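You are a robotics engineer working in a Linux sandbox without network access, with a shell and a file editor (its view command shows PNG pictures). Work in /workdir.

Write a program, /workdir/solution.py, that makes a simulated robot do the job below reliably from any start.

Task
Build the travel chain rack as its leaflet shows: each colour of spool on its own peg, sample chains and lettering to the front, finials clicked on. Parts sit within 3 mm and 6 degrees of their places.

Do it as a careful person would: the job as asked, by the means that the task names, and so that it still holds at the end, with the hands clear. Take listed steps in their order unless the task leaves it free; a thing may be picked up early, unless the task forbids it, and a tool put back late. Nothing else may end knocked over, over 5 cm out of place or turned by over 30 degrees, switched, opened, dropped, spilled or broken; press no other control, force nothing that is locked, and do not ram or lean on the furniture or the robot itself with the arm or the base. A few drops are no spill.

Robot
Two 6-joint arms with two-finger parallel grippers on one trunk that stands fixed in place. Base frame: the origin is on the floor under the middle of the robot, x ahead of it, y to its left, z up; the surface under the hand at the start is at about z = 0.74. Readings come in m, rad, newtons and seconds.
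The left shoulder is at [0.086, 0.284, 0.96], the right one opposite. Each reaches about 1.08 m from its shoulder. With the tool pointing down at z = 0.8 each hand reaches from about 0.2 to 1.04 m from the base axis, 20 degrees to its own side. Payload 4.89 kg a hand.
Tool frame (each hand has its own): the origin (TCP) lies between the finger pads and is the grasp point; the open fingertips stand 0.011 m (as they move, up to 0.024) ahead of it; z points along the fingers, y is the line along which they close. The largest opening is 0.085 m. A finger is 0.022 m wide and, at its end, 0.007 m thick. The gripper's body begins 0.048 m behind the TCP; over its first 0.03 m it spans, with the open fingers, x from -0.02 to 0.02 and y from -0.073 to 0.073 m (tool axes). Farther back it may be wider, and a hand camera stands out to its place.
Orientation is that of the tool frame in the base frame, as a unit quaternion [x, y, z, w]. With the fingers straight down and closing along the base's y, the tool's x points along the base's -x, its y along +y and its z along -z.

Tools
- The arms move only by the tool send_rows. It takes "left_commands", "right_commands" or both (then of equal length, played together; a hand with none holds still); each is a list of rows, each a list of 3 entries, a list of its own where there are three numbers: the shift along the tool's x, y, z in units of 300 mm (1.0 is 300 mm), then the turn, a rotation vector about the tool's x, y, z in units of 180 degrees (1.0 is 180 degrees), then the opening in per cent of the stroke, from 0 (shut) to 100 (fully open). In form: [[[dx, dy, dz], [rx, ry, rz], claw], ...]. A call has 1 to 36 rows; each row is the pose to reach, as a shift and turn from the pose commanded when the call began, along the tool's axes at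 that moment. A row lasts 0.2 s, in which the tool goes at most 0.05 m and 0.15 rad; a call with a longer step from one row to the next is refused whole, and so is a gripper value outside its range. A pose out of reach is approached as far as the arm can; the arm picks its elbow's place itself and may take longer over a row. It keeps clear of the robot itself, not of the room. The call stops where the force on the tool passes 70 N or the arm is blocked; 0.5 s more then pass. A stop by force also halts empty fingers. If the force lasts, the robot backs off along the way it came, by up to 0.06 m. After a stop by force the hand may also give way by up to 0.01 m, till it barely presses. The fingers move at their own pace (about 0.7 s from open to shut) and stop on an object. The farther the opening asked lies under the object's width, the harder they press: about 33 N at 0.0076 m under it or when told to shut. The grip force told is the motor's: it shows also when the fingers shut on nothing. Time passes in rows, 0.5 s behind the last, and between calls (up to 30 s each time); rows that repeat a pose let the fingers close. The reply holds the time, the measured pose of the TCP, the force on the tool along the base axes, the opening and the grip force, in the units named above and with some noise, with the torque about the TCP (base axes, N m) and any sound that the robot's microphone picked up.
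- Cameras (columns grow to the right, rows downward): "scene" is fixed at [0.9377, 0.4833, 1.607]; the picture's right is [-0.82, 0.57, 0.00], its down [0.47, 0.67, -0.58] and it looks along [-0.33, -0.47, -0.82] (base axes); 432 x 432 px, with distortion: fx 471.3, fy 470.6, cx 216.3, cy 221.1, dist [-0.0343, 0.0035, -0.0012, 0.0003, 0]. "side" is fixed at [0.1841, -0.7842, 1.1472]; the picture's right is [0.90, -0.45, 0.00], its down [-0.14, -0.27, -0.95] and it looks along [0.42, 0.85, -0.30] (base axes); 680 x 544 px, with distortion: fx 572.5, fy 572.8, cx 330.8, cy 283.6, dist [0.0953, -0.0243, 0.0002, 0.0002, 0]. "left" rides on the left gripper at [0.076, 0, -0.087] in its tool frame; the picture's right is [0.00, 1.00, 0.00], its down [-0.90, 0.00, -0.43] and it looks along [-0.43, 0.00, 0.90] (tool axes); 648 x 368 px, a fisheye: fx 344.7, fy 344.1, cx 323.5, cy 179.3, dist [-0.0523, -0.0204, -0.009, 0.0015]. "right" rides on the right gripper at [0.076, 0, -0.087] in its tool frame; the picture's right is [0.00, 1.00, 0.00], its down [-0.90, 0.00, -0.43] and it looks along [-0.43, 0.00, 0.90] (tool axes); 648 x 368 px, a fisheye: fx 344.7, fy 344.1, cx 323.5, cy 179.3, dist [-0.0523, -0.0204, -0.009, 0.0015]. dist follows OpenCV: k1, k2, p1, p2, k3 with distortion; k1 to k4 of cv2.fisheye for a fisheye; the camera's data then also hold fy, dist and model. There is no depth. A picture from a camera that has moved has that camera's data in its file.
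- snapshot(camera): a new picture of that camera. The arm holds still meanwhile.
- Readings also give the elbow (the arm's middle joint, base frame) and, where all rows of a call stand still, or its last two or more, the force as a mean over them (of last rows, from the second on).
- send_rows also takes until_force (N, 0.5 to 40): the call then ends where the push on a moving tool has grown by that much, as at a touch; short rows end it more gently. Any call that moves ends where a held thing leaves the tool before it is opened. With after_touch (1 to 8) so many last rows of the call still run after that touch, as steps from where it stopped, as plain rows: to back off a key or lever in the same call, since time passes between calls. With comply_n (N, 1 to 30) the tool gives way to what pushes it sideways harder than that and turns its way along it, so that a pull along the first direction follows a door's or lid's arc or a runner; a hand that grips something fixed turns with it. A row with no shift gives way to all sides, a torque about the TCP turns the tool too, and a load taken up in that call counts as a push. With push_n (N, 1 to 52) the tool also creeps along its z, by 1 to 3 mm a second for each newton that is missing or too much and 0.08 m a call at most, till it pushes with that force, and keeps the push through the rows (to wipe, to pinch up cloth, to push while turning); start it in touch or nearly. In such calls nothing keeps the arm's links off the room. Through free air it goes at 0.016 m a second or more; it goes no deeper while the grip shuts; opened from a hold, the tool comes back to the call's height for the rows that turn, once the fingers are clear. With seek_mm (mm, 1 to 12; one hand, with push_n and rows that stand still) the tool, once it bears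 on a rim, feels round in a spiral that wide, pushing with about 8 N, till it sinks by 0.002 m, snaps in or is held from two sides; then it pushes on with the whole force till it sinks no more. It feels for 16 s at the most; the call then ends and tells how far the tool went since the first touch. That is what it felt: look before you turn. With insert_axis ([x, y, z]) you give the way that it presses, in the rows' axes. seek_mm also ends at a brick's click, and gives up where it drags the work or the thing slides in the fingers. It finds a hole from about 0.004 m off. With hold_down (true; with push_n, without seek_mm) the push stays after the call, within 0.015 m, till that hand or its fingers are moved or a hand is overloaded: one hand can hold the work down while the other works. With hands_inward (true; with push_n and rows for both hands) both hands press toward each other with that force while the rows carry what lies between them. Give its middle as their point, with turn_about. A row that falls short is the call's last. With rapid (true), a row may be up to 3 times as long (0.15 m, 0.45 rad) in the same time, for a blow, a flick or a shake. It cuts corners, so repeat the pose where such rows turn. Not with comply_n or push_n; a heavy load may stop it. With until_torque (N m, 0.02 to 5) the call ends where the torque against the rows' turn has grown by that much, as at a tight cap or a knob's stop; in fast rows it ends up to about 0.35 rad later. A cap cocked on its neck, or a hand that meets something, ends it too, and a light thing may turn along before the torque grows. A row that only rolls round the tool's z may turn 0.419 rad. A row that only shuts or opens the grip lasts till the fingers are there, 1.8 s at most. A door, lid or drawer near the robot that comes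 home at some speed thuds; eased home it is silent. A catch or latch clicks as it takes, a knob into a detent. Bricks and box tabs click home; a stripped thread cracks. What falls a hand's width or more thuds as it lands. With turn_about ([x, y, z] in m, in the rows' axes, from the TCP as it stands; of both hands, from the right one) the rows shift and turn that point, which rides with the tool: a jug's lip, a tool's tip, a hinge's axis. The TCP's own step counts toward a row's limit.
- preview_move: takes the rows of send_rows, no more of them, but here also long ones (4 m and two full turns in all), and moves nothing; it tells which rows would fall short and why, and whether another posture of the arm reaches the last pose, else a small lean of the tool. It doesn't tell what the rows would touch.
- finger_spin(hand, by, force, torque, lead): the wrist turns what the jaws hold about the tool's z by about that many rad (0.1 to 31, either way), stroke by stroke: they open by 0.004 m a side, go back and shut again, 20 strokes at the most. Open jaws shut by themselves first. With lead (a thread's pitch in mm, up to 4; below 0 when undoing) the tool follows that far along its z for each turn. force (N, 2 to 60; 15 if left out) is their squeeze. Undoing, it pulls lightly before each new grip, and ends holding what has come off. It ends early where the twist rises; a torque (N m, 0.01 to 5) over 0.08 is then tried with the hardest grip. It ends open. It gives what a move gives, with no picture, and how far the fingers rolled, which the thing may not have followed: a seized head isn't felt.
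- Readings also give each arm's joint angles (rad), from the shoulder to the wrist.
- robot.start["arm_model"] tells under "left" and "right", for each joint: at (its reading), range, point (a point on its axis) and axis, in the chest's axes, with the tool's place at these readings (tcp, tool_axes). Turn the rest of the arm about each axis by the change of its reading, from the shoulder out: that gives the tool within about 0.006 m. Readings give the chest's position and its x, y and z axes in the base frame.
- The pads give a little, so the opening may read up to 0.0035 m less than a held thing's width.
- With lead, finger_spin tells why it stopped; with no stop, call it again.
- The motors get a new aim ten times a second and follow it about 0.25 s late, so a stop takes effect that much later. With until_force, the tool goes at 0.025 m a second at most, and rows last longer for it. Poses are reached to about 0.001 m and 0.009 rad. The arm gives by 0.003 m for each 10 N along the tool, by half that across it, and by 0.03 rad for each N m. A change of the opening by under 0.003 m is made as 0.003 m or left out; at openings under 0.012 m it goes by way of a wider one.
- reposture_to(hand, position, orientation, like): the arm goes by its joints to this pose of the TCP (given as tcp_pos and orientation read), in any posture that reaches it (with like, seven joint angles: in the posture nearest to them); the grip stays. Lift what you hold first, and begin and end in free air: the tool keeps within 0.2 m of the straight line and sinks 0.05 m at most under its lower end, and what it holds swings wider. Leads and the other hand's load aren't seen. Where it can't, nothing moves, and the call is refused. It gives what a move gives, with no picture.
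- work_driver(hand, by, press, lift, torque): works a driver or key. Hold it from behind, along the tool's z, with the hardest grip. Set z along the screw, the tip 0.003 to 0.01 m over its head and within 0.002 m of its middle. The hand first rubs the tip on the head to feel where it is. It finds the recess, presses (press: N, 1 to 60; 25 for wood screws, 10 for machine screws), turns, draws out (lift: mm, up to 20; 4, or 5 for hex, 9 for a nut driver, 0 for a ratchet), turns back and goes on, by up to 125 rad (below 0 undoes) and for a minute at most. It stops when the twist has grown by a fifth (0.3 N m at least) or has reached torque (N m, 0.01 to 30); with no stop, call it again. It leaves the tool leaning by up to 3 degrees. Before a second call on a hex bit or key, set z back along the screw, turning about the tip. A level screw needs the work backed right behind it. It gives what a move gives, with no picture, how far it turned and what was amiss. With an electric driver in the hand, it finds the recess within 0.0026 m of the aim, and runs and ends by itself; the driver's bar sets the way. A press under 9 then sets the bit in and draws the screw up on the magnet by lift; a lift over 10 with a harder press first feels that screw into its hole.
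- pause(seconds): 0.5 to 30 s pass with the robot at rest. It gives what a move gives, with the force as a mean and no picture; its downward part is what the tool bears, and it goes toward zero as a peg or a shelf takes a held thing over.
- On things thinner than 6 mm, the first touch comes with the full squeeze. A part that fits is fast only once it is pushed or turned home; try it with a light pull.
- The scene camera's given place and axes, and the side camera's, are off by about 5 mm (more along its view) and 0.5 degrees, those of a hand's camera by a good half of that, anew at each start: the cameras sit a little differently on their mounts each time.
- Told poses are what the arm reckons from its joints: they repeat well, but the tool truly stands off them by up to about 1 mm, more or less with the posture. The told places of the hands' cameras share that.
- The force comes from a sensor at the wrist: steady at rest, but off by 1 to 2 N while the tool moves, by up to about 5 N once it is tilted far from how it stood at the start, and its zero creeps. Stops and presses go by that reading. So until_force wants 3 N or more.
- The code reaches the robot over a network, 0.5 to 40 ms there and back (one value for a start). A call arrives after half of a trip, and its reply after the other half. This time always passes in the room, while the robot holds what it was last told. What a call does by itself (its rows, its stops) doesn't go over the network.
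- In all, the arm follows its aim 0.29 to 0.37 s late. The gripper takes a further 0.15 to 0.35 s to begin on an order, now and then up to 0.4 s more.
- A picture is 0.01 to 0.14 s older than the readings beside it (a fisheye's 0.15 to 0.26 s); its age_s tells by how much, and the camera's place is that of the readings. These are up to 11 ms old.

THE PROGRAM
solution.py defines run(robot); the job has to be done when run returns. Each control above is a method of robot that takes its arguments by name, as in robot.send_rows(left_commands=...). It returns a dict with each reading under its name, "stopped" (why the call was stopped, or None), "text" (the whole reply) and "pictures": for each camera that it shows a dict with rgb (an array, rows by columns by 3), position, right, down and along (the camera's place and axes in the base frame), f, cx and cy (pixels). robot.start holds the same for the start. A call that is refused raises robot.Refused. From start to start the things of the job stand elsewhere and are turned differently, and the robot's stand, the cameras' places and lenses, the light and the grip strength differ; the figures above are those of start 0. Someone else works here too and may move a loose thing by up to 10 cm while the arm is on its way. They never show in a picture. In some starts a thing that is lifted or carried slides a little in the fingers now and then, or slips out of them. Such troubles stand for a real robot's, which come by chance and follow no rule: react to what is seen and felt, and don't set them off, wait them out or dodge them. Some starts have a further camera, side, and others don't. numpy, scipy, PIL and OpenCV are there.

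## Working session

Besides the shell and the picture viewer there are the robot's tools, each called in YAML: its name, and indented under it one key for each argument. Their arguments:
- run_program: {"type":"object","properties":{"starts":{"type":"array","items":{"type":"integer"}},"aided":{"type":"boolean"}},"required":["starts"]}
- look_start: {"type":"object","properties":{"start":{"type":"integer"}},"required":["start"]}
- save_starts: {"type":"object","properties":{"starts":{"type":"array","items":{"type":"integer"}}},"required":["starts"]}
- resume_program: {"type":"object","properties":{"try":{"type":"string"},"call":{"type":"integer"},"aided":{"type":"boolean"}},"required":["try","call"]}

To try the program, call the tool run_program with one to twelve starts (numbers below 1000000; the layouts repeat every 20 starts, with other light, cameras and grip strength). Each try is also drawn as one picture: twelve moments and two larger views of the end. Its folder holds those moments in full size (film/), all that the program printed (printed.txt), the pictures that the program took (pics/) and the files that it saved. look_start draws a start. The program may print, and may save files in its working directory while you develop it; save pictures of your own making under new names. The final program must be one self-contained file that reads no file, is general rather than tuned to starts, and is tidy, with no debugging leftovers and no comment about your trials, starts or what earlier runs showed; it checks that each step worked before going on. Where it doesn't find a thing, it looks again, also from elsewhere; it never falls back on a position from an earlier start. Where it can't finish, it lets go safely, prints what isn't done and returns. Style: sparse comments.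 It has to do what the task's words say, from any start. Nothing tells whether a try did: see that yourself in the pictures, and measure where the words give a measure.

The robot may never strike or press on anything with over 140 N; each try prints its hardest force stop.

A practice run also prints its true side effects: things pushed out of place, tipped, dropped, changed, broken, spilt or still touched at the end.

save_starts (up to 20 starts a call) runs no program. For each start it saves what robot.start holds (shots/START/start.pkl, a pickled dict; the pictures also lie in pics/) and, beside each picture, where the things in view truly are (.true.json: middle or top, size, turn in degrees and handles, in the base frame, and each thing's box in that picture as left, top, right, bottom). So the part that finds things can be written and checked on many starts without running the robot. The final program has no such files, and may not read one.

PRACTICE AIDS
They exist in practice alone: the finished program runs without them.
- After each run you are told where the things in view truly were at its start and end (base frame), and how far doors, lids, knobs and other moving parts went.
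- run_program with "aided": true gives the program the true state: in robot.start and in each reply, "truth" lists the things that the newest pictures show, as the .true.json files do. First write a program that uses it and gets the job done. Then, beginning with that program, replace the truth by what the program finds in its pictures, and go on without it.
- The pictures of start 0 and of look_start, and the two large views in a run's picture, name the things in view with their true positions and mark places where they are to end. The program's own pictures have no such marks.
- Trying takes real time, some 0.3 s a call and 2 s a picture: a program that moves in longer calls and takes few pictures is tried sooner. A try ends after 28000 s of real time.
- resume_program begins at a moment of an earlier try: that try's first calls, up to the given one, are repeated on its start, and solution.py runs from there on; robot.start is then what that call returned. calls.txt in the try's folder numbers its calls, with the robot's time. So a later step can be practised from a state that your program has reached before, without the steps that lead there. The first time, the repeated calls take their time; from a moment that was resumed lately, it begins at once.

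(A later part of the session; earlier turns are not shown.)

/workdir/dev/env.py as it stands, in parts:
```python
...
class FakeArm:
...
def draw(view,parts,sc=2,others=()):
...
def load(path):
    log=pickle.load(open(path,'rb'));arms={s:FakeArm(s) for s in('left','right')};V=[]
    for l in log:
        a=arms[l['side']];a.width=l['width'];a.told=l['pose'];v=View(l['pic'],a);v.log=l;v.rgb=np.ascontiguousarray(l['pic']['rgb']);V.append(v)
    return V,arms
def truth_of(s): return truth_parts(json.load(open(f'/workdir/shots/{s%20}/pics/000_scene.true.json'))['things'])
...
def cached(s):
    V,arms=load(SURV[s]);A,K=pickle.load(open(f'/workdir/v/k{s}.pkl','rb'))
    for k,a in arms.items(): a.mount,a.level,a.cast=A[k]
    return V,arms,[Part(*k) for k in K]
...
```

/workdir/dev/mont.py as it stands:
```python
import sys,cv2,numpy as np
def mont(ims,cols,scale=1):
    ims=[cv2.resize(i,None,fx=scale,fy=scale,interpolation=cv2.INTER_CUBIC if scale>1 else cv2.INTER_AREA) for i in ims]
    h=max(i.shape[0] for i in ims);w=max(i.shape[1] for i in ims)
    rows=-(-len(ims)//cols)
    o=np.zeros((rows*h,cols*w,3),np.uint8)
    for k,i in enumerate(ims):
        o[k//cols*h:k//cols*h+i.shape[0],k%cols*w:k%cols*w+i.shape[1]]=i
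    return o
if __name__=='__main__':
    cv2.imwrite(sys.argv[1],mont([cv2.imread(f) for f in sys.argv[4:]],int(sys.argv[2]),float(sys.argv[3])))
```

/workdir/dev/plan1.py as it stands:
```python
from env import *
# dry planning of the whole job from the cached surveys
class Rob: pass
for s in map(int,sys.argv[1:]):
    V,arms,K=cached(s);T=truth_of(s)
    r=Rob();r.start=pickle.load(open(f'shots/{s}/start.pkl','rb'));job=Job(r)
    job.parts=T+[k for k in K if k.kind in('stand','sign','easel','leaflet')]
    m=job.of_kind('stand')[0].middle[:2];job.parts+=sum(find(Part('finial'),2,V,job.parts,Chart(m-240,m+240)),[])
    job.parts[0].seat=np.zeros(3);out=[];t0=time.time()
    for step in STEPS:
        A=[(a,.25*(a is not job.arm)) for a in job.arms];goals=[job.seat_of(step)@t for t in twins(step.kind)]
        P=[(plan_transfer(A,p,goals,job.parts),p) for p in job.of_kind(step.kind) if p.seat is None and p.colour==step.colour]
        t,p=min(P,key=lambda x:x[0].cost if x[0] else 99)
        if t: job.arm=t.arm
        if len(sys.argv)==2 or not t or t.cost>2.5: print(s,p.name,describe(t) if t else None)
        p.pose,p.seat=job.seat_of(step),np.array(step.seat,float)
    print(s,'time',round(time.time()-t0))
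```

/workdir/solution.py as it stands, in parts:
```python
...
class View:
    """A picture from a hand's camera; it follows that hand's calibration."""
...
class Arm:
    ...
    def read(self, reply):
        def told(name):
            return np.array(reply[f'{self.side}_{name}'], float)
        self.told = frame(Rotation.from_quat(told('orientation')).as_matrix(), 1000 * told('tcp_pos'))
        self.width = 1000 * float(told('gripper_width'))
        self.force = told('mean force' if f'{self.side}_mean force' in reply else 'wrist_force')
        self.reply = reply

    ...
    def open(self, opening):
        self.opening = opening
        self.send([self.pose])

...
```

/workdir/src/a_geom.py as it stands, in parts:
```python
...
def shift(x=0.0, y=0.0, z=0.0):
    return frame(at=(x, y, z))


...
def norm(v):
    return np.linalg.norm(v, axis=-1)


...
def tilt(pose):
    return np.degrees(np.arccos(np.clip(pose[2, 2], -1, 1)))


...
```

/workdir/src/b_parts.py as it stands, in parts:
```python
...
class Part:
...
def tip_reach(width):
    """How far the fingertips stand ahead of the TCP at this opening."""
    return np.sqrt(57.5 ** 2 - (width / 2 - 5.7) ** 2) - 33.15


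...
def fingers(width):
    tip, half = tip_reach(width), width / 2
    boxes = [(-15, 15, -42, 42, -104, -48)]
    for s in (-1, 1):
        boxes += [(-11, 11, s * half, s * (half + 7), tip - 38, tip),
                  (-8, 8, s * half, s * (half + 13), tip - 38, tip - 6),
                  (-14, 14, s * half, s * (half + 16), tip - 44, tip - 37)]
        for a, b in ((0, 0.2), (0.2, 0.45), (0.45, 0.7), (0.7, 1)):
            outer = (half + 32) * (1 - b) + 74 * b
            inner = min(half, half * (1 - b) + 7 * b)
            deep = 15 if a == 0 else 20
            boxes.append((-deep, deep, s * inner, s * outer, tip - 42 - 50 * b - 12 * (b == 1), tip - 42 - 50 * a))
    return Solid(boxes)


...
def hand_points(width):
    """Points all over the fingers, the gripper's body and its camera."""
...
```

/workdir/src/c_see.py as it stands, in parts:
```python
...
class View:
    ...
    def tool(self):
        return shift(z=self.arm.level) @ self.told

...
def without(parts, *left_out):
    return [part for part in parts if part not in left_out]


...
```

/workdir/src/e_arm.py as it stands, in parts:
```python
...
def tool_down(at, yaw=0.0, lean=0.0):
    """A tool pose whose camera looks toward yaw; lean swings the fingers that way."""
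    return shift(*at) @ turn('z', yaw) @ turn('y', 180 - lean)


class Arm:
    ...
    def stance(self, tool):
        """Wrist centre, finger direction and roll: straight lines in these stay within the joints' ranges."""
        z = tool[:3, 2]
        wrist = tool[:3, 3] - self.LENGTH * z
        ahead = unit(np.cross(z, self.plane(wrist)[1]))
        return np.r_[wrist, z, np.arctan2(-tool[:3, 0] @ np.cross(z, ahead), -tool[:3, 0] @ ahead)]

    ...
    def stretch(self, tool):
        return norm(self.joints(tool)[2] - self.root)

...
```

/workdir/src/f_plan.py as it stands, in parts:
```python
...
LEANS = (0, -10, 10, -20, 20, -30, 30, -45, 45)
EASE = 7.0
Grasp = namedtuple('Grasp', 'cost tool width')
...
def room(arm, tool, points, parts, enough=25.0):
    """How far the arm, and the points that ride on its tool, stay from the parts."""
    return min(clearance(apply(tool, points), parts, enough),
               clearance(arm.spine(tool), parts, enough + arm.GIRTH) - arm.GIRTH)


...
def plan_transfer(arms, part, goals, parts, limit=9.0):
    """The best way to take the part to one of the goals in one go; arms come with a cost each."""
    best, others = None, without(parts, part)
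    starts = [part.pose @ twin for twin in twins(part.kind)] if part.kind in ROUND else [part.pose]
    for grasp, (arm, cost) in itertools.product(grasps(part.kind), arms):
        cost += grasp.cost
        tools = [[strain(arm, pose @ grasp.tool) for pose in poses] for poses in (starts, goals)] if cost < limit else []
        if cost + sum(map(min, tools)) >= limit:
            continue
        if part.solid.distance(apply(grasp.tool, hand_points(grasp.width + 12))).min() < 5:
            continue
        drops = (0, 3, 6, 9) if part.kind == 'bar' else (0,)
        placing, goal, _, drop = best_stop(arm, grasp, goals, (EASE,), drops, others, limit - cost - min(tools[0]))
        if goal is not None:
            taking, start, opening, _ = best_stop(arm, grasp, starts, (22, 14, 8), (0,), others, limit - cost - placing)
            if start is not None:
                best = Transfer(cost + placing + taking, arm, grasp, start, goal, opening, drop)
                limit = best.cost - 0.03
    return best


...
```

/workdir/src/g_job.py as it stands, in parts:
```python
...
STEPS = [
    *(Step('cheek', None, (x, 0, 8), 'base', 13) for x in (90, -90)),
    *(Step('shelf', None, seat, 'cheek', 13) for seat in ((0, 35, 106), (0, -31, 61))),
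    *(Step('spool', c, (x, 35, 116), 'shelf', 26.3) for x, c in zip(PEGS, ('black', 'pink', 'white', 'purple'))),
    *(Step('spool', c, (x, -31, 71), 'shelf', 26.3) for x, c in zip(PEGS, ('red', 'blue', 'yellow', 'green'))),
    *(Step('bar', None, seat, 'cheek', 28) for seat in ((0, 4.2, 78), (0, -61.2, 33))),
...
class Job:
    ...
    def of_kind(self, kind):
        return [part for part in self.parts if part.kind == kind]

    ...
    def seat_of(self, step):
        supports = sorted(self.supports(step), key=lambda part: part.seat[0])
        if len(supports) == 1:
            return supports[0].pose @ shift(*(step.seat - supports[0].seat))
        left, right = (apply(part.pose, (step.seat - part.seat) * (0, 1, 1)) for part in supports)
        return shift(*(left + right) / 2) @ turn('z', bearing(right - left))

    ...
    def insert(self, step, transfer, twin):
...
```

```bash
cd /workdir && export OMP_NUM_THREADS=1 && sed -i "s/for seat in ((0, 35, 106), (0, -31, 61)))/for seat in ((0, -31, 61), (0, 35, 106)))/" src/g_job.py && sed -i 's/drops = (0, 3, 6, 9) if/drops = (0, 3, 6, 9, 12, 15) if/' src/f_plan.py && cat > dev/plan2.py <<'E'
from env import *
class Rob: pass
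for s in (2,16):
    V,arms,K=cached(s);T=truth_of(s)
    r=Rob();r.start=pickle.load(open(f'shots/{s}/start.pkl','rb'));job=Job(r)
    job.parts=T+[k for k in K if k.kind in('stand','sign','easel','leaflet')]
    job.parts[0].seat=np.zeros(3)
    g=tool_down((0,-5,65),90,0)@shift(z=11-tip_reach(10))
    for a in job.arms:
        for name,pose,o in [('pick',p.pose,p) for p in job.of_kind('cheek')]+[('seat',job.seat_of(st),None) for st in STEPS[:2]]:
            t=pose@g;print(s,a.side,name,t[:3,3],round(np.degrees(a.stance(t)[6])),round(a.stretch(t)),[(p.kind,round(room(a,t,hand_points(17),[p]))) for p in without(job.parts,o) if room(a,t,hand_points(17),[p])<20])
print([j['range'] for j in r.start['arm_model']['left']['joints']] if 'joints' in r.start['arm_model']['left'] else r.start['arm_model']['left'])
log=pickle.load(open('runs/005_start0/log.pkl','rb'));print([l['tag'] for l in log])
E
python dev/plan2.py; python dev/plan1.py 5 | grep -E 'bar|shelf'
```

```text
2 left pick [774.02 253.44 824.35] 2 630 [('cheek', 8)]
2 left pick [768.02 193.44 824.35] -2 640 [('cheek', 8)]
2 left seat [762.6   91.99 826.35] 177 672 []
2 left seat [725.18 -84.07 826.35] 164 732 []
2 right pick [774.02 253.44 824.35] 40 879 [('cheek', 8)]
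2 right pick [768.02 193.44 824.35] 38 834 [('cheek', 8)]
2 right seat [762.6   91.99 826.35] -141 767 []
2 right seat [725.18 -84.07 826.35] -152 642 []
16 left pick [860.02 204.44 824.35] -1 725 [('cheek', 7)]
16 left pick [854.02 145.44 824.35] -5 737 [('cheek', 7)]
16 left seat [792.86  51.12 826.35] 161 718 []
16 left seat [ 799.14 -128.77  826.35] 150 818 []
16 right pick [860.02 204.44 824.35] 35 912 [('cheek', 7)]
16 right pick [854.02 145.44 824.35] 33 872 [('cheek', 7)]
16 right seat [792.86  51.12 826.35] -158 769 []
16 right seat [ 799.14 -128.77  826.35] -170 692 []
{'at': [0.14748, 0.01676, 0.0, 1.85319, 1.86995, 1.57045, 0.14678], 'range': [[-2.96706, 2.96706], [-1.65806, 1.95477], [0.0, 0.0], [0.03491, 2.86234], [-1.15192, 4.76475], [-2.96706, 2.96706], [-3.05433, 3.05433]], 'point': [[0.06, 0.42, 0.0], [0.0397, 0.2835, 0.0], [0.0397, 0.2835, 0.0], [0.066, 0.412, 0.4249], [0.4366, 0.357, 0.3094], [0.4179, 0.2314, 0.3094], [0.5168, 0.2167, 0.2094]], 'axis': [[0.0, 0.0, -1.0], [0.1469, 0.9892, 0.0], [0.0, 0.0, 0.0], [0.1469, 0.9892, 0.0], [-0.1469, -0.9892, 0.0], [0.9892, -0.1469, -0.0001], [0.0001, 0.0003, 1.0]], 'slides': [False, False, False, False, False, False, False], 'tcp': [0.5168, 0.2166, 0.0673], 'tool_axes': [[-1.0, 0.0006, 0.0001], [0.0006, 1.0, -0.0003], [-0.0001, -0.0003, -1.0]]}
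['gr_side', 'gr_cam', 'gr_back', 'gr_back', 'pre', 'at', 'held', 'air', 'cheek', 'cheek', 'cheek']
5 shelf left cost 0.84 site [-20.0 0.00 12.8] lean 0/0 open 56 drop 0 roll 39/56 stretch 740/647
5 shelf left cost 0.85 site [20.0 0.00 12.8] lean 0/0 open 56 drop 0 roll 46/59 stretch 524/704
5 bar right cost 3.01 site [-40.0 0.00 54.0] lean 0/0 open 36 drop 3 roll -95/104 stretch 604/724
5 bar None
```

```bash
cd /workdir && export OMP_NUM_THREADS=1 && python - <<'E'
import sys;sys.path.insert(0,'dev')
from env import *
log=pickle.load(open('runs/005_start0/log.pkl','rb'))
ims=[cv2.rotate((255*(l['pic']['rgb'][...,::-1]/255)**.5).astype(np.uint8),cv2.ROTATE_180) for l in [log[k] for k in (0,1,2,3)]]
cv2.imwrite('v/a.png',mont(ims,2,1.3))
E
```

```text
(no output)
```

View /workdir/v/a.png

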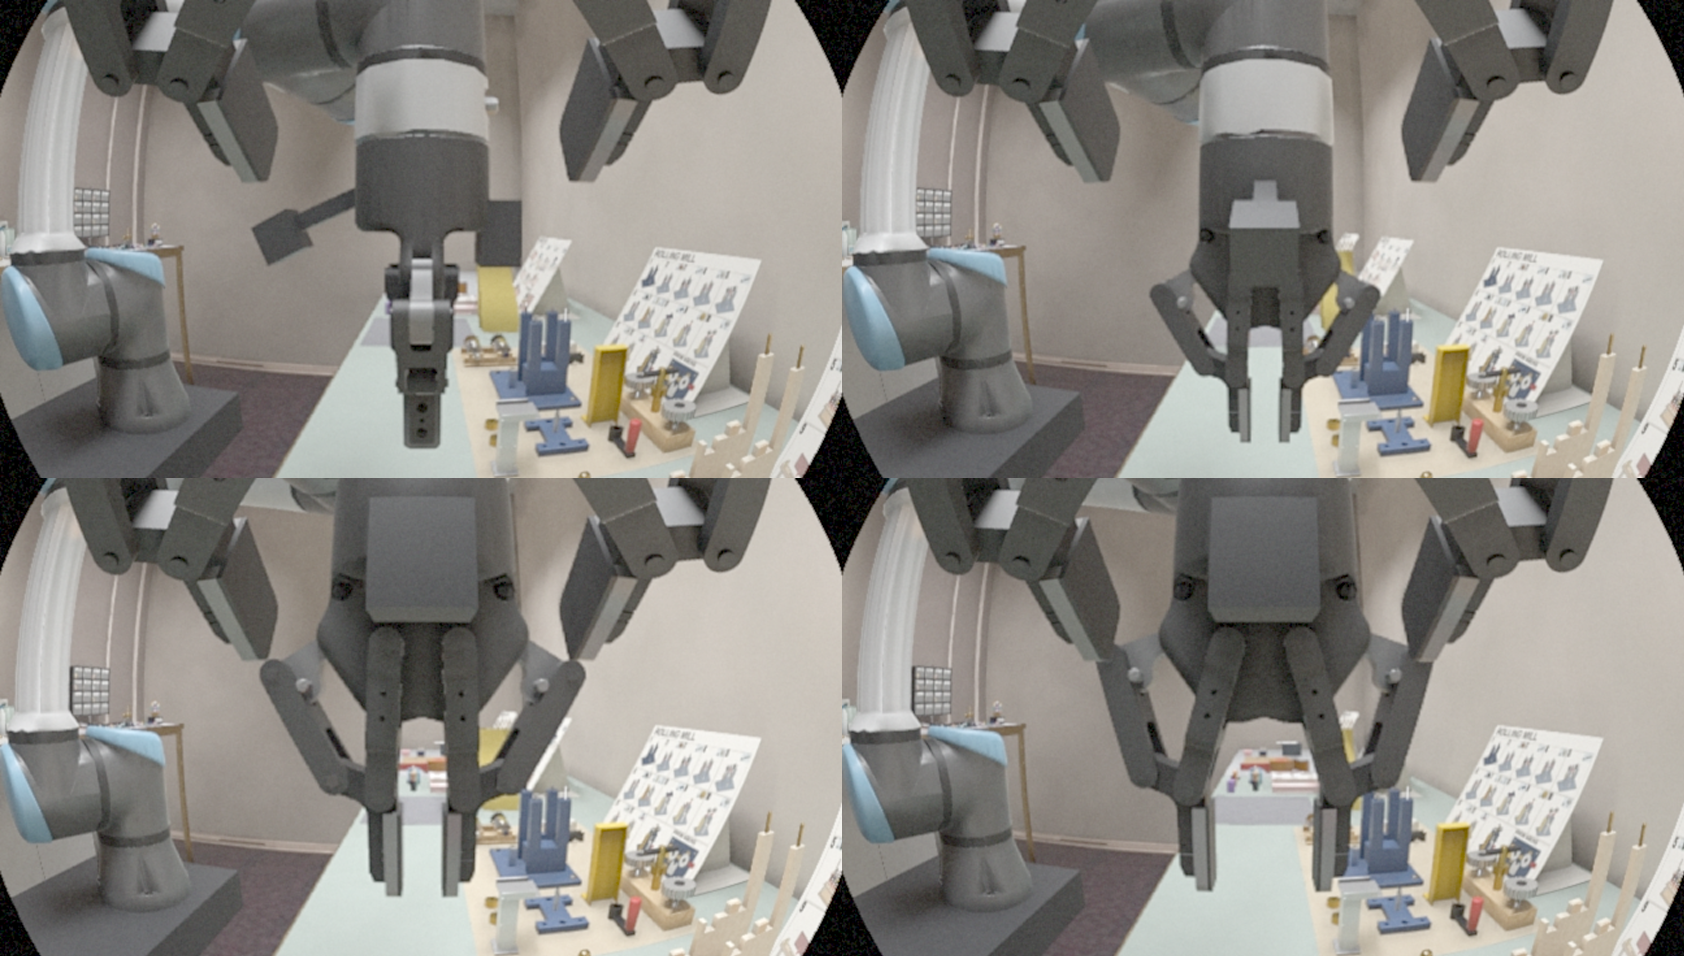

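```bash
cd /workdir && export OMP_NUM_THREADS=1 && sed -i 's/(-8, 8, s \* half, s \* (half + 13)/(-7, 7, s * half, s * (half + 13)/' src/b_parts.py && sed -i 's/^EASE = 7.0/EASE = 6.0/' src/f_plan.py && python dev/plan1.py 5 | grep -E 'bar|shelf'; cat > build.sh <<'E'
#!/bin/sh
cd /workdir
if [ "$1" = final ]; then cat src/[a-x]*.py | grep -v '#D$' > solution.py; else cat src/[a-y]*.py > solution.py; fi
python -c "import ast;ast.parse(open('solution.py').read())"; wc -l solution.py
E
chmod +x build.sh; ./build.sh
cat >> dev/env.py <<'E'
def run_views(d):
    out=[]
    for l in pickle.load(open(glob.glob(f'/workdir/runs/{d}/log.pkl')[-1],'rb')):
        a=FakeArm(l['side']);a.mount,a.level,a.cast=l['cal'];a.width=l['width'];a.told=l['pose']
        pic=dict(l['pic']);pic['rgb']=cv2.imdecode(pic['rgb'],1);v=View(pic,a);v.rgb=pic['rgb'];v.log=l
        v.parts=[]
        for k,p,c,s in l.get('parts',[]): q=Part(k,p,None,c);q.seat=s;v.parts.append(q)
        out.append(v)
    return out
E
cat > dev/show.py <<'E'
from env import *
# run-dir cols scale idx...   (negative scale: no overlay)
V=run_views(sys.argv[1]);ims=[];sc=float(sys.argv[3])
for i in map(int,sys.argv[4:]):
    v=V[i];im=draw(v,v.parts if sc>0 else [],abs(sc),v.parts);cv2.putText(im,str(i),(5,15),0,.5,(0,255,255),1);ims.append(im)
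cv2.imwrite('/workdir/v/a.png',mont(ims,int(sys.argv[2])))
E
```

```text
5 shelf left cost 0.84 site [-20.0 0.00 12.8] lean 0/0 open 56 drop 0 roll 39/56 stretch 740/647
5 shelf left cost 0.85 site [20.0 0.00 12.8] lean 0/0 open 56 drop 0 roll 46/59 stretch 524/704
5 bar right cost 2.61 site [-40.0 0.00 54.0] lean 0/0 open 36 drop 3 roll -95/104 stretch 604/724
5 bar right cost 2.47 site [-40.0 0.00 54.0] lean 0/0 open 36 drop 3 roll 100/105 stretch 700/656
1298 solution.py
```

run_program:
  starts: [5,18,1]
  aided: true

```text
start 5: the program ran to its end; ended at 402 s after 258 calls; force stops 0; side effects: none; picture: runs/009_start5/film.png
truly, at the start (base frame, m): travel rack base middle [0.731, 0.01, 0.75], turned -78.0 degrees; stepped plywood cheek middle [0.772, 0.262, 0.849], turned -89.0 degrees; stepped plywood cheek middle [0.773, 0.202, 0.849], turned -89.0 degrees; peg shelf middle [0.414, -0.129, 0.758], turned 90.0 degrees; velvet sample bar middle [0.755, -0.25, 0.766], turned 95.0 degrees; peg shelf middle [0.594, -0.262, 0.758], turned -81.0 degrees; velvet sample bar middle [0.832, -0.24, 0.766], turned -94.0 degrees; red painted spool middle [0.519, 0.04, 0.762], turned -52.0 degrees; blue painted spool middle [0.466, 0.215, 0.762], turned 69.0 degrees; yellow painted spool middle [0.575, 0.027, 0.762], turned 84.0 degrees; green painted spool middle [0.592, 0.26, 0.762], turned 59.0 degrees; black painted spool middle [0.478, 0.109, 0.762], turned 119.0 degrees; pink painted spool middle [0.547, -0.1, 0.762], turned -161.0 degrees; white painted spool middle [0.538, 0.289, 0.762], turned 94.0 degrees; purple painted spool middle [0.533, 0.143, 0.762], turned -36.0 degrees; grooved top rail middle [0.666, -0.312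, 0.747], turned 93.0 degrees
truly, at the end (base frame, m): travel rack base middle [0.731, 0.01, 0.75], turned -78.0 degrees; stepped plywood cheek middle [0.749, -0.078, 0.851], turned -78.0 degrees; stepped plywood cheek middle [0.712, 0.098, 0.851], turned -78.0 degrees; peg shelf middle [0.764, 0.017, 0.864], turned 102.0 degrees; velvet sample bar middle [0.755, -0.25, 0.766], turned 95.0 degrees; peg shelf middle [0.7, 0.003, 0.819], turned -78.0 degrees; velvet sample bar middle [0.832, -0.24, 0.766], turned -94.0 degrees; red painted spool middle [0.519, 0.04, 0.762], turned -52.0 degrees; blue painted spool middle [0.466, 0.215, 0.762], turned 69.0 degrees; yellow painted spool middle [0.575, 0.027, 0.762], turned 84.0 degrees; green painted spool middle [0.592, 0.26, 0.762], turned 59.0 degrees; black painted spool middle [0.752, 0.075, 0.878], turned 175.0 degrees; pink painted spool middle [0.76, 0.036, 0.878], turned -180.0 degrees; white painted spool middle [0.538, 0.289, 0.762], turned 94.0 degrees; purple painted spool middle [0.533, 0.143, 0.762], turned -36.0 degrees; grooved top rail middle [0.666, -0.312, 0.747], turned 93.0 degrees
spool: the white spool had been moved
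spool: the white spool had been moved
spool: the white spool had been moved

start 18: the program ran to its end; ended at 543 s after 325 calls; force stops 0; side effects: none; picture: runs/009_start18/film.png
truly, at the start (base frame, m): travel rack base middle [0.695, 0.011, 0.75], turned -94.0 degrees; stepped plywood cheek middle [0.744, 0.236, 0.849], turned -97.0 degrees; stepped plywood cheek middle [0.736, 0.176, 0.849], turned -97.0 degrees; peg shelf middle [0.579, -0.255, 0.758], turned -92.0 degrees; velvet sample bar middle [0.751, -0.276, 0.766], turned -104.0 degrees; peg shelf middle [0.48, -0.27, 0.758], turned 74.0 degrees; velvet sample bar middle [0.817, -0.185, 0.766], turned -93.0 degrees; red painted spool middle [0.541, 0.04, 0.762], turned 88.0 degrees; blue painted spool middle [0.471, 0.261, 0.762], turned 80.0 degrees; yellow painted spool middle [0.491, -0.074, 0.762], turned 40.0 degrees; green painted spool middle [0.455, 0.088, 0.762], turned -158.0 degrees; black painted spool middle [0.576, 0.158, 0.762], turned 97.0 degrees; pink painted spool middle [0.553, -0.026, 0.762], turned 31.0 degrees; white painted spool middle [0.645, 0.363, 0.762], turned 101.0 degrees; purple painted spool middle [0.534, 0.091, 0.762], turned 95.0 degrees; grooved top rail middle [0.682, -0.278, 0.747], turned -89.0 degrees
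truly, at the end (base frame, m): travel rack base middle [0.695, 0.011, 0.75], turned -93.0 degrees; stepped plywood cheek middle [0.7, 0.101, 0.851], turned -93.0 degrees; stepped plywood cheek middle [0.689, -0.079, 0.851], turned -94.0 degrees; peg shelf middle [0.664, 0.012, 0.819], turned -94.0 degrees; velvet sample bar middle [0.751, -0.276, 0.766], turned -104.0 degrees; peg shelf middle [0.73, 0.009, 0.864], turned 87.0 degrees; velvet sample bar middle [0.817, -0.185, 0.766], turned -93.0 degrees; red painted spool middle [0.667, 0.072, 0.833], turned 108.0 degrees; blue painted spool middle [0.665, 0.033, 0.833], turned 31.0 degrees; yellow painted spool middle [0.491, -0.074, 0.762], turned 40.0 degrees; green painted spool middle [0.455, 0.088, 0.762], turned -158.0 degrees; black painted spool middle [0.733, 0.069, 0.878], turned 139.0 degrees; pink painted spool middle [0.731, 0.029, 0.878], turned -2.0 degrees; white painted spool middle [0.729, -0.011, 0.878], turned 50.0 degrees; purple painted spool middle [0.726, -0.051, 0.878], turned 62.0 degrees; grooved top rail middle [0.682, -0.278, 0.747], turned -89.0 degrees
spool: the yellow spool had been moved
spool: the yellow spool had been moved
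spool: the yellow spool had been moved

start 1: the program ran to its end; ended at 252 s after 191 calls; force stops 0; side effects: rack cheek0 is still touched; picture: runs/009_start1/film.png
truly, at the start (base frame, m): travel rack base middle [0.693, -0.04, 0.75], turned 1.0 degrees; stepped plywood cheek middle [0.703, 0.21, 0.849], turned -90.0 degrees; stepped plywood cheek middle [0.702, 0.15, 0.849], turned -90.0 degrees; peg shelf middle [0.402, -0.181, 0.758], turned 92.0 degrees; velvet sample bar middle [0.753, -0.277, 0.766], turned -99.0 degrees; peg shelf middle [0.607, -0.284, 0.758], turned -97.0 degrees; velvet sample bar middle [0.815, -0.289, 0.766], turned -87.0 degrees; red painted spool middle [0.542, -0.016, 0.762], turned 89.0 degrees; blue painted spool middle [0.488, 0.093, 0.762], turned 113.0 degrees; yellow painted spool middle [0.512, -0.164, 0.762], turned 127.0 degrees; green painted spool middle [0.433, 0.042, 0.762], turned 82.0 degrees; black painted spool middle [0.483, 0.018, 0.762], turned -116.0 degrees; pink painted spool middle [0.507, -0.109, 0.762], turned -40.0 degrees; white painted spool middle [0.482, 0.293, 0.762], turned -14.0 degrees; purple painted spool middle [0.484, -0.035, 0.762], turned 108.0 degrees; grooved top rail middle [0.672, -0.292, 0.747], turned -88.0 degrees
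truly, at the end (base frame, m): travel rack base middle [0.693, -0.039, 0.75], turned 1.0 degrees; stepped plywood cheek middle [0.604, -0.04, 0.867], turned 1.0 degrees; stepped plywood cheek middle [0.783, -0.039, 0.851], turned 1.0 degrees; peg shelf middle [0.402, -0.181, 0.758], turned 92.0 degrees; velvet sample bar middle [0.753, -0.277, 0.766], turned -99.0 degrees; peg shelf middle [0.607, -0.284, 0.758], turned -97.0 degrees; velvet sample bar middle [0.815, -0.289, 0.766], turned -87.0 degrees; red painted spool middle [0.542, -0.016, 0.762], turned 89.0 degrees; blue painted spool middle [0.488, 0.093, 0.762], turned 113.0 degrees; yellow painted spool middle [0.512, -0.164, 0.762], turned 127.0 degrees; green painted spool middle [0.433, 0.042, 0.762], turned 82.0 degrees; black painted spool middle [0.483, 0.018, 0.762], turned -116.0 degrees; pink painted spool middle [0.507, -0.109, 0.762], turned -40.0 degrees; white painted spool middle [0.482, 0.293, 0.762], turned -14.0 degrees; purple painted spool middle [0.484, -0.035, 0.762], turned 108.0 degrees; grooved top rail middle [0.672, -0.292, 0.747], turned -88.0 degrees
cheek: the cheek does not go onto its seat
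```

```bash
cd /workdir && grep -v -E 'move|found' runs/009_start18/log.txt | sed -n '1,14p;27,40p;53,67p' | cut -c1-150; tail -1 runs/009_start18/log.txt;  grep -h -E 'confirm (white|yellow)' runs/009_start{5,18}/log.txt | cut -c1-100; grep -h -E 'inserted' runs/009_start{5,18}/log.txt | cut -c1-100; echo; grep -v -E 'move|found' runs/009_start1/log.txt | sed -n '14,36p' | cut -c1-150
```

```text
39s v10 == plan cheek left cost 1.00 site [0.00 10.0 75.0] lean 10/10 open 32 drop 0 roll -2/-26 stretch 580/670
80s v11 confirm cheek 1 0.84 1 [0.33 0.23 0.00 -0.00 -0.00 -0.02]
94s v12 in hand 0.86 [0.30 -0.05 -0.25 -0.02 1.4 -0.02] 10.40
94s v12 confirm base 1 1.00 1 [1.5 1.2 0.70 -0.00 0.00 -0.24]
94s v12 confirm base 1 1.00 1 [0.01 0.00 0.00 -0.00 0.00 -0.00]
97s v13 in hand 0.88 [0.46 -0.02 -0.04 0.01 0.77 -0.01] 10.40
97s v13 confirm base 1 1.00 1 [-0.19 -0.35 0.19 -0.00 0.00 -0.09]
97s v13 confirm base 1 1.00 1 [0.00 0.00 0.00 -0.00 0.00 -0.00]
100s v13 before [0.02 0.23 15.7] [-0.17 0.18 0.03]
102s v13 inserted [0.00 0.00 0.00] 13.76 [0.40 0.56 13.8] [-0.05 0.80 1.0]
107s v13 before [0.51 0.45 15.8] [-0.17 0.18 0.03]
108s v13 inserted [1.2 0.00 0.00] 14.26 [0.21 0.43 14.3] [-0.12 0.29 0.70]
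114s v13 before [0.35 0.06 16.5] [0.14 -0.17 -0.11]
115s v13 inserted [0.00 1.2 0.00] 13.66 [0.24 0.25 13.7] [-0.13 0.49 0.60]
159s v13 before [0.66 -0.37 15.6] [0.21 -0.06 0.45]
160s v13 inserted [-2.2 0.00 0.00] 14.36 [0.06 -0.41 14.4] [0.44 0.93 0.10]
166s v13 before [0.42 -0.29 16.0] [0.17 0.52 -0.12]
168s v13 inserted [-1.6 -1.6 0.00] 12.06 [0.50 -0.09 12.1] [0.87 0.46 -0.50]
171s v13 before [0.30 -0.25 15.9] [-0.06 -0.16 0.14]
174s v13 inserted [-0.00 -2.2 0.00] 2.16 [0.07 0.23 2.2] [0.37 0.43 1.0]
179s v14 confirm cheek 1 0.88 1 [0.10 0.48 0.00 0.00 -0.00 0.02]
179s v14 == plan cheek left cost 0.57 site [0.00 10.0 65.0] lean 10/10 open 32 drop 0 roll 3/-12 stretch 568/579
183s v15 confirm cheek 1 0.85 1 [-0.00 0.41 0.00 -0.00 -0.00 -0.03]
194s v16 in hand 0.85 [0.49 -0.03 -1.2 -0.01 0.34 -0.04] 10.40
194s v16 confirm base 2 0.85 1 [0.36 0.94 -0.66 0.00 0.00 0.19]
194s v16 confirm base 1 0.99 1 [0.05 0.23 0.00 0.00 -0.00 0.17]
196s v17 in hand 0.83 [0.05 0.03 -0.42 0.00 -0.25 -0.03] 10.40
196s v17 confirm base 2 0.90 1 [-0.18 0.00 -0.23 0.00 0.00 -0.06]
229s v18 == plan shelf left cost 0.88 site [20.0 0.00 12.8] lean 0/0 open 56 drop 0 roll 50/72 stretch 726/615
235s v19 confirm shelf 1 0.94 1 [-1.7 -0.70 0.00 0.00 0.00 -0.26]
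244s v20 in hand 0.92 [0.41 -0.02 -0.78 0.02 0.14 0.10] 34.00
244s v20 confirm base 3 0.87 1 [0.18 -0.14 0.16 -0.00 0.00 0.01]
244s v20 confirm cheek 1 0.82 1 [0.04 0.08 0.00 0.00 0.00 0.01]
244s v20 confirm cheek 1 0.72 1 [-0.03 -0.11 -0.00 0.00 0.00 0.00]
248s v21 in hand 0.92 [-0.05 0.01 -0.14 0.00 -0.52 0.00] 34.00
248s v21 confirm base 3 0.86 1 [0.17 -0.13 0.33 -0.00 0.00 0.00]
248s v21 confirm cheek 1 0.77 1 [0.02 0.10 0.00 -0.00 0.00 0.00]
248s v21 confirm cheek 1 0.00 1 [0.00 0.00 0.00 0.00 0.00 0.00]
253s v21 before [-0.21 0.28 16.1] [-0.29 -0.05 0.07]
256s v21 inserted [0.00 0.00 0.00] 0.44 [0.10 0.10 0.44] [0.28 0.32 0.10]
261s v22 confirm shelf 1 0.93 1 [0.28 0.07 0.00 -0.00 0.00 0.00]
261s v22 == plan shelf left cost 0.89 site [20.0 0.00 12.8] lean 0/0 open 56 drop 0 roll 58/73 stretch 684/683
265s v23 confirm shelf 1 0.91 1 [-1.5 -0.82 0.00 0.00 0.00 -0.19]
543s v62 real 769.96 cpu 87.04
363s v35 confirm white spool 1 0.85 0.27 [0.53 -0.28 -0.00 -0.00 0.00 -0.00]
377s v39 confirm white spool 1 0.78 0.19 [0.99 0.02 0.00 0.00 0.00 0.00]
391s v43 confirm white spool 1 0.87 0.15 [1.2 0.36 0.00 0.00 0.00 0.00]
363s v35 confirm white spool 1 0.86 1.00 [0.68 -0.08 0.00 0.00 0.00 0.00]
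394s v38 confirm white spool 1 0.81 1 [0.57 0.33 0.00 -0.00 -0.00 -0.00]
498s v51 confirm yellow spool 1 0.87 0.26 [2.6 0.13 -0.00 0.00 0.00 0.00]
515s v55 confirm yellow spool 1 0.92 0.08 [1.2 -0.05 0.00 -0.00 0.00 0.00]
532s v59 confirm yellow spool 1 0.94 0.00 [0.80 0.43 0.00 0.00 0.00 0.00]
101s v13 inserted [0.00 0.00 0.00] 14.18 [-0.48 -0.18 14.2] [-0.47 0.20 0.40]
108s v13 inserted [1.2 0.00 0.00] 10.48 [-0.54 -0.11 10.5] [-0.83 -0.54 -0.00]
114s v13 inserted [0.00 1.2 0.00] 12.68 [-0.01 0.36 12.7] [-0.91 -0.42 0.30]
120s v13 inserted [-1.2 0.00 0.00] 10.48 [0.41 -0.22 10.5] [-0.55 -0.19 0.80]
128s v13 inserted [-0.00 -1.2 0.00] -0.32 [-0.10 -0.08 -0.32] [-0.59 0.12 0.80]
158s v17 inserted [0.00 0.00 0.00] 14.72 [0.43 0.91 14.7] [-0.51 0.51 -0.10]
164s v17 inserted [1.2 0.00 0.00] 14.42 [-0.11 0.15 14.4] [-0.78 0.16 0.60]
170s v17 inserted [0.00 1.2 0.00] 14.42 [0.81 0.04 14.4] [-0.84 0.38 0.20]
177s v17 inserted [-1.2 0.00 0.00] 13.42 [0.27 -0.75 13.4] [-0.62 -0.99 -0.00]
183s v17 inserted [-0.00 -1.2 0.00] 12.72 [0.35 -0.23 12.7] [-1.1 -0.99 0.20]
186s v17 inserted [2.2 0.00 0.00] 14.42 [-0.01 -0.48 14.4] [-0.71 -0.46 -0.40]
193s v17 inserted [1.6 1.6 0.00] 14.32 [-0.43 0.23 14.3] [-0.57 -0.29 0.10]
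196s v17 inserted [0.00 2.2 0.00] 14.42 [-0.06 0.24 14.4] [-0.79 -0.86 -0.10]
202s v17 inserted [-1.6 1.6 0.00] 14.42 [0.11 -0.36 14.4] [-1.1 -0.70 0.30]
209s v17 inserted [-2.2 0.00 0.00] 13.62 [0.15 -0.72 13.6] [-0.55 -0.19 -0.20]
215s v17 inserted [-1.6 -1.6 0.00] 11.92 [0.81 0.26 11.9] [-0.23 0.36 0.30]
223s v17 inserted [-0.00 -2.2 0.00] 1.32 [-0.34 -0.10 1.3] [-1.1 -0.19 0.70]
258s v21 inserted [0.00 0.00 0.00] 0.70 [0.17 0.37 0.70] [-0.26 -0.25 1.0]
290s v25 inserted [0.00 0.00 0.00] 0.79 [0.21 -0.19 0.79] [-0.51 0.00 0.70]
323s v29 inserted [0.00 0.00 0.00] 0.32 [-0.38 -0.21 0.32] [-0.89 -0.84 3.0]
354s v33 inserted [0.00 0.00 0.00] 0.40 [0.65 0.20 0.40] [-0.41 -0.02 0.80]
102s v13 inserted [0.00 0.00 0.00] 13.76 [0.40 0.56 13.8] [-0.05 0.80 1.0]
108s v13 inserted [1.2 0.00 0.00] 14.26 [0.21 0.43 14.3] [-0.12 0.29 0.70]
115s v13 inserted [0.00 1.2 0.00] 13.66 [0.24 0.25 13.7] [-0.13 0.49 0.60]
120s v13 inserted [-1.2 0.00 0.00] 13.96 [-0.30 0.43 14.0] [0.38 0.33 0.60]
126s v13 inserted [-0.00 -1.2 0.00] 11.96 [0.23 -0.15 12.0] [0.41 -0.17 0.30]
133s v13 inserted [2.2 0.00 0.00] 12.76 [-0.72 -0.57 12.8] [-0.47 -0.53 -0.30]
140s v13 inserted [1.6 1.6 0.00] 13.66 [-0.13 0.18 13.7] [0.17 0.51 0.80]
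147s v13 inserted [0.00 2.2 0.00] 14.06 [-0.53 0.30 14.1] [0.45 0.73 0.30]
154s v13 inserted [-1.6 1.6 0.00] 13.96 [0.28 0.09 14.0] [0.80 0.05 0.70]
160s v13 inserted [-2.2 0.00 0.00] 14.36 [0.06 -0.41 14.4] [0.44 0.93 0.10]
168s v13 inserted [-1.6 -1.6 0.00] 12.06 [0.50 -0.09 12.1] [0.87 0.46 -0.50]
174s v13 inserted [-0.00 -2.2 0.00] 2.16 [0.07 0.23 2.2] [0.37 0.43 1.0]
199s v17 inserted [0.00 0.00 0.00] 12.44 [0.50 -0.17 12.4] [0.51 -0.17 -0.50]
206s v17 inserted [1.2 0.00 0.00] 13.24 [0.19 0.08 13.2] [0.41 -0.08 -0.20]
213s v17 inserted [0.00 1.2 0.00] 14.24 [0.11 0.11 14.2] [0.68 0.34 0.20]
216s v17 inserted [-1.2 0.00 0.00] 12.74 [0.31 -0.26 12.7] [0.82 -0.35 0.50]
224s v17 inserted [-0.00 -1.2 0.00] 1.64 [-0.03 -0.01 1.6] [0.09 0.21 0.40]
256s v21 inserted [0.00 0.00 0.00] 0.44 [0.10 0.10 0.44] [0.28 0.32 0.10]
289s v25 inserted [0.00 0.00 0.00] -0.23 [0.20 0.07 -0.23] [0.31 -0.18 0.50]
319s v29 inserted [0.00 0.00 0.00] -0.06 [-0.40 0.07 -0.06] [-0.31 0.08 2.0]
354s v33 inserted [0.00 0.00 0.00] -0.13 [0.05 0.33 -0.13] [0.12 -0.29 0.20]
389s v37 inserted [0.00 0.00 0.00] 0.22 [0.12 0.15 0.22] [0.28 0.32 -0.00]
422s v41 inserted [0.00 0.00 0.00] -0.10 [0.35 0.23 -0.10] [0.42 -0.38 2.6]
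450s v45 inserted [0.00 0.00 0.00] 0.66 [-0.08 -0.39 0.66] [0.30 0.02 0.00]
488s v49 inserted [0.00 0.00 0.00] 0.26 [0.14 0.11 0.26] [0.35 0.82 0.10]

98s v13 inserted [0.00 1.2 0.00] 14.66 [-0.61 0.13 14.7] [0.71 0.59 1.0]
103s v13 before [0.27 -0.17 16.0] [-0.10 -0.30 0.00]
105s v13 inserted [-1.2 0.00 0.00] 14.46 [0.17 0.13 14.5] [0.31 0.60 0.20]
109s v13 before [0.76 0.11 16.2] [-0.01 -0.06 0.16]
111s v13 inserted [-0.00 -1.2 0.00] 11.56 [0.45 -0.59 11.6] [0.10 -0.20 -0.80]
116s v13 before [-0.23 0.19 15.6] [-0.01 -0.06 0.16]
117s v13 inserted [2.2 0.00 0.00] 13.36 [-0.43 -0.40 13.4] [0.40 0.09 0.50]
122s v13 before [-0.05 0.74 15.8] [0.23 0.18 0.13]
123s v13 inserted [1.6 1.6 0.00] 14.26 [-0.15 0.55 14.3] [0.41 0.49 1.0]
128s v13 before [0.31 0.52 15.8] [-0.20 -0.06 -0.15]
129s v13 inserted [0.00 2.2 0.00] 14.26 [0.41 0.52 14.3] [0.60 0.29 0.20]
134s v13 before [-0.44 0.49 15.7] [0.43 -0.06 -0.37]
135s v13 inserted [-1.6 1.6 0.00] 14.46 [-0.34 0.59 14.5] [0.91 0.39 0.10]
140s v13 before [0.27 -0.25 15.5] [-0.28 0.18 -0.14]
142s v13 inserted [-2.2 0.00 0.00] 13.86 [0.27 -0.05 13.9] [0.51 0.49 0.70]
146s v13 before [0.11 -0.00 16.6] [0.00 -0.23 0.24]
148s v13 inserted [-1.6 -1.6 0.00] 12.36 [0.90 -0.21 12.4] [1.2 0.08 -1.1]
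153s v13 before [0.34 0.02 16.0] [-0.01 -0.06 0.16]
156s v13 inserted [-0.00 -2.2 0.00] 1.06 [0.05 0.42 1.1] [0.51 0.49 0.80]
160s v14 confirm cheek 1 0.88 1 [0.19 -0.96 -0.00 -0.00 0.00 0.04]
160s v14 == plan cheek right cost 0.87 site [0.00 10.0 65.0] lean 10/10 open 32 drop 0 roll 37/-70 stretch 772/538
166s v15 confirm cheek 1 0.91 1 [0.59 -1.5 0.00 -0.00 -0.00 -0.10]
177s v16 in hand 0.82 [0.58 0.01 -0.73 -0.00 0.63 -0.01] 10.40
```

```bash
cd /workdir && export OMP_NUM_THREADS=1 && python dev/show.py 009_start18 2 1.5 11 13 17 51; python - <<'E'
import sys;sys.path.insert(0,'dev')
from env import *
for r in('009_start18','009_start5','009_start1'):
    V=run_views(r)
    if r[-2:]=='18':print([t for t in V[13].log['truth'] if 'cheek' in t['name']][0] if V[13].log['truth'] else None)
    for i in (11,12,13,15,16,17):
        v=V[i]
        for t in v.log['truth']:
            if 'cheek' in t['name'] or 'base' in t['name'] and i in(13,17):
                c=np.array(t['centre'])*1e3;p=min(v.parts,key=lambda p:norm(p.middle-c))
                if p.kind=='base' or norm((p.middle-v.tool[:3,3])[:2])<30: print(r,i,p.kind,(p.middle-c)@p.pose[:3,:3],round(tilt(p.pose),2),t.get('tilt'),t['foot_top_z'])
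E
```

```text
{'name': 'stepped plywood cheek', 'centre': [0.744, 0.236, 0.849], 'size': [0.01, 0.152, 0.206], 'yaw': -97.0, 'tilt': 0, 'foot_top_z': [0.746, 0.952]}
009_start18 11 cheek [ 0.25 -0.63 -0.2 ] 0.0 0 [0.746, 0.952]
009_start18 12 cheek [ 1.03 -0.43  0.66] 1.51 0 [0.786, 0.992]
009_start18 13 base [ 0.47 -1.32  1.38] 0.0 0 [0.74, 0.761]
009_start18 13 cheek [ 0.32 -0.21  0.64] 0.69 2 [0.764, 0.974]
009_start18 15 cheek [ 0.58 -0.75 -0.2 ] 0.0 0 [0.746, 0.952]
009_start18 16 cheek [ 0.83 -0.73  0.7 ] 0.53 0 [0.788, 0.994]
009_start18 17 base [ 0.72 -0.09  0.49] 0.0 0 [0.74, 0.761]
009_start18 17 cheek [ 0.67 -1.52  1.18] 0.39 1 [0.764, 0.972]
009_start5 11 cheek [-0.67  0.12 -0.2 ] 0.0 0 [0.746, 0.952]
009_start5 12 cheek [-0.04  0.46  0.9 ] 1.12 0 [0.786, 0.992]
009_start5 13 base [-0.33 -0.17  2.13] 0.0 0 [0.74, 0.761]
009_start5 13 cheek [-0.56  0.69  1.63] 0.81 1 [0.765, 0.974]
009_start5 15 cheek [-0.51  0.11 -0.2 ] 0.0 0 [0.746, 0.952]
009_start5 16 cheek [0.03 0.56 1.67] 0.76 0 [0.787, 0.993]
009_start5 17 base [-0.38  0.08  1.45] 0.0 0 [0.74, 0.761]
009_start5 17 cheek [-0.22 -1.    2.57] 0.32 1 [0.764, 0.972]
009_start1 11 cheek [ 0.09 -1.11 -0.2 ] 0.0 0 [0.746, 0.952]
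009_start1 12 cheek [-0.49 -2.07  0.36] 0.7 0 [0.786, 0.993]
009_start1 13 base [-0.14 -0.21  0.55] 0.0 0 [0.74, 0.761]
009_start1 13 cheek [ 0.39 -1.35  0.82] 0.3 1 [0.764, 0.972]
009_start1 15 cheek [ 0.1  -2.09 -0.2 ] 0.0 0 [0.746, 0.952]
009_start1 16 cheek [-0.48 -2.06  0.6 ] 0.63 0 [0.786, 0.992]
009_start1 17 base [-0.17  0.47 -0.65] 0.0 0 [0.74, 0.761]
009_start1 17 cheek [ 0.26 -1.87  0.72] 0.37 0 [0.763, 0.97]
```

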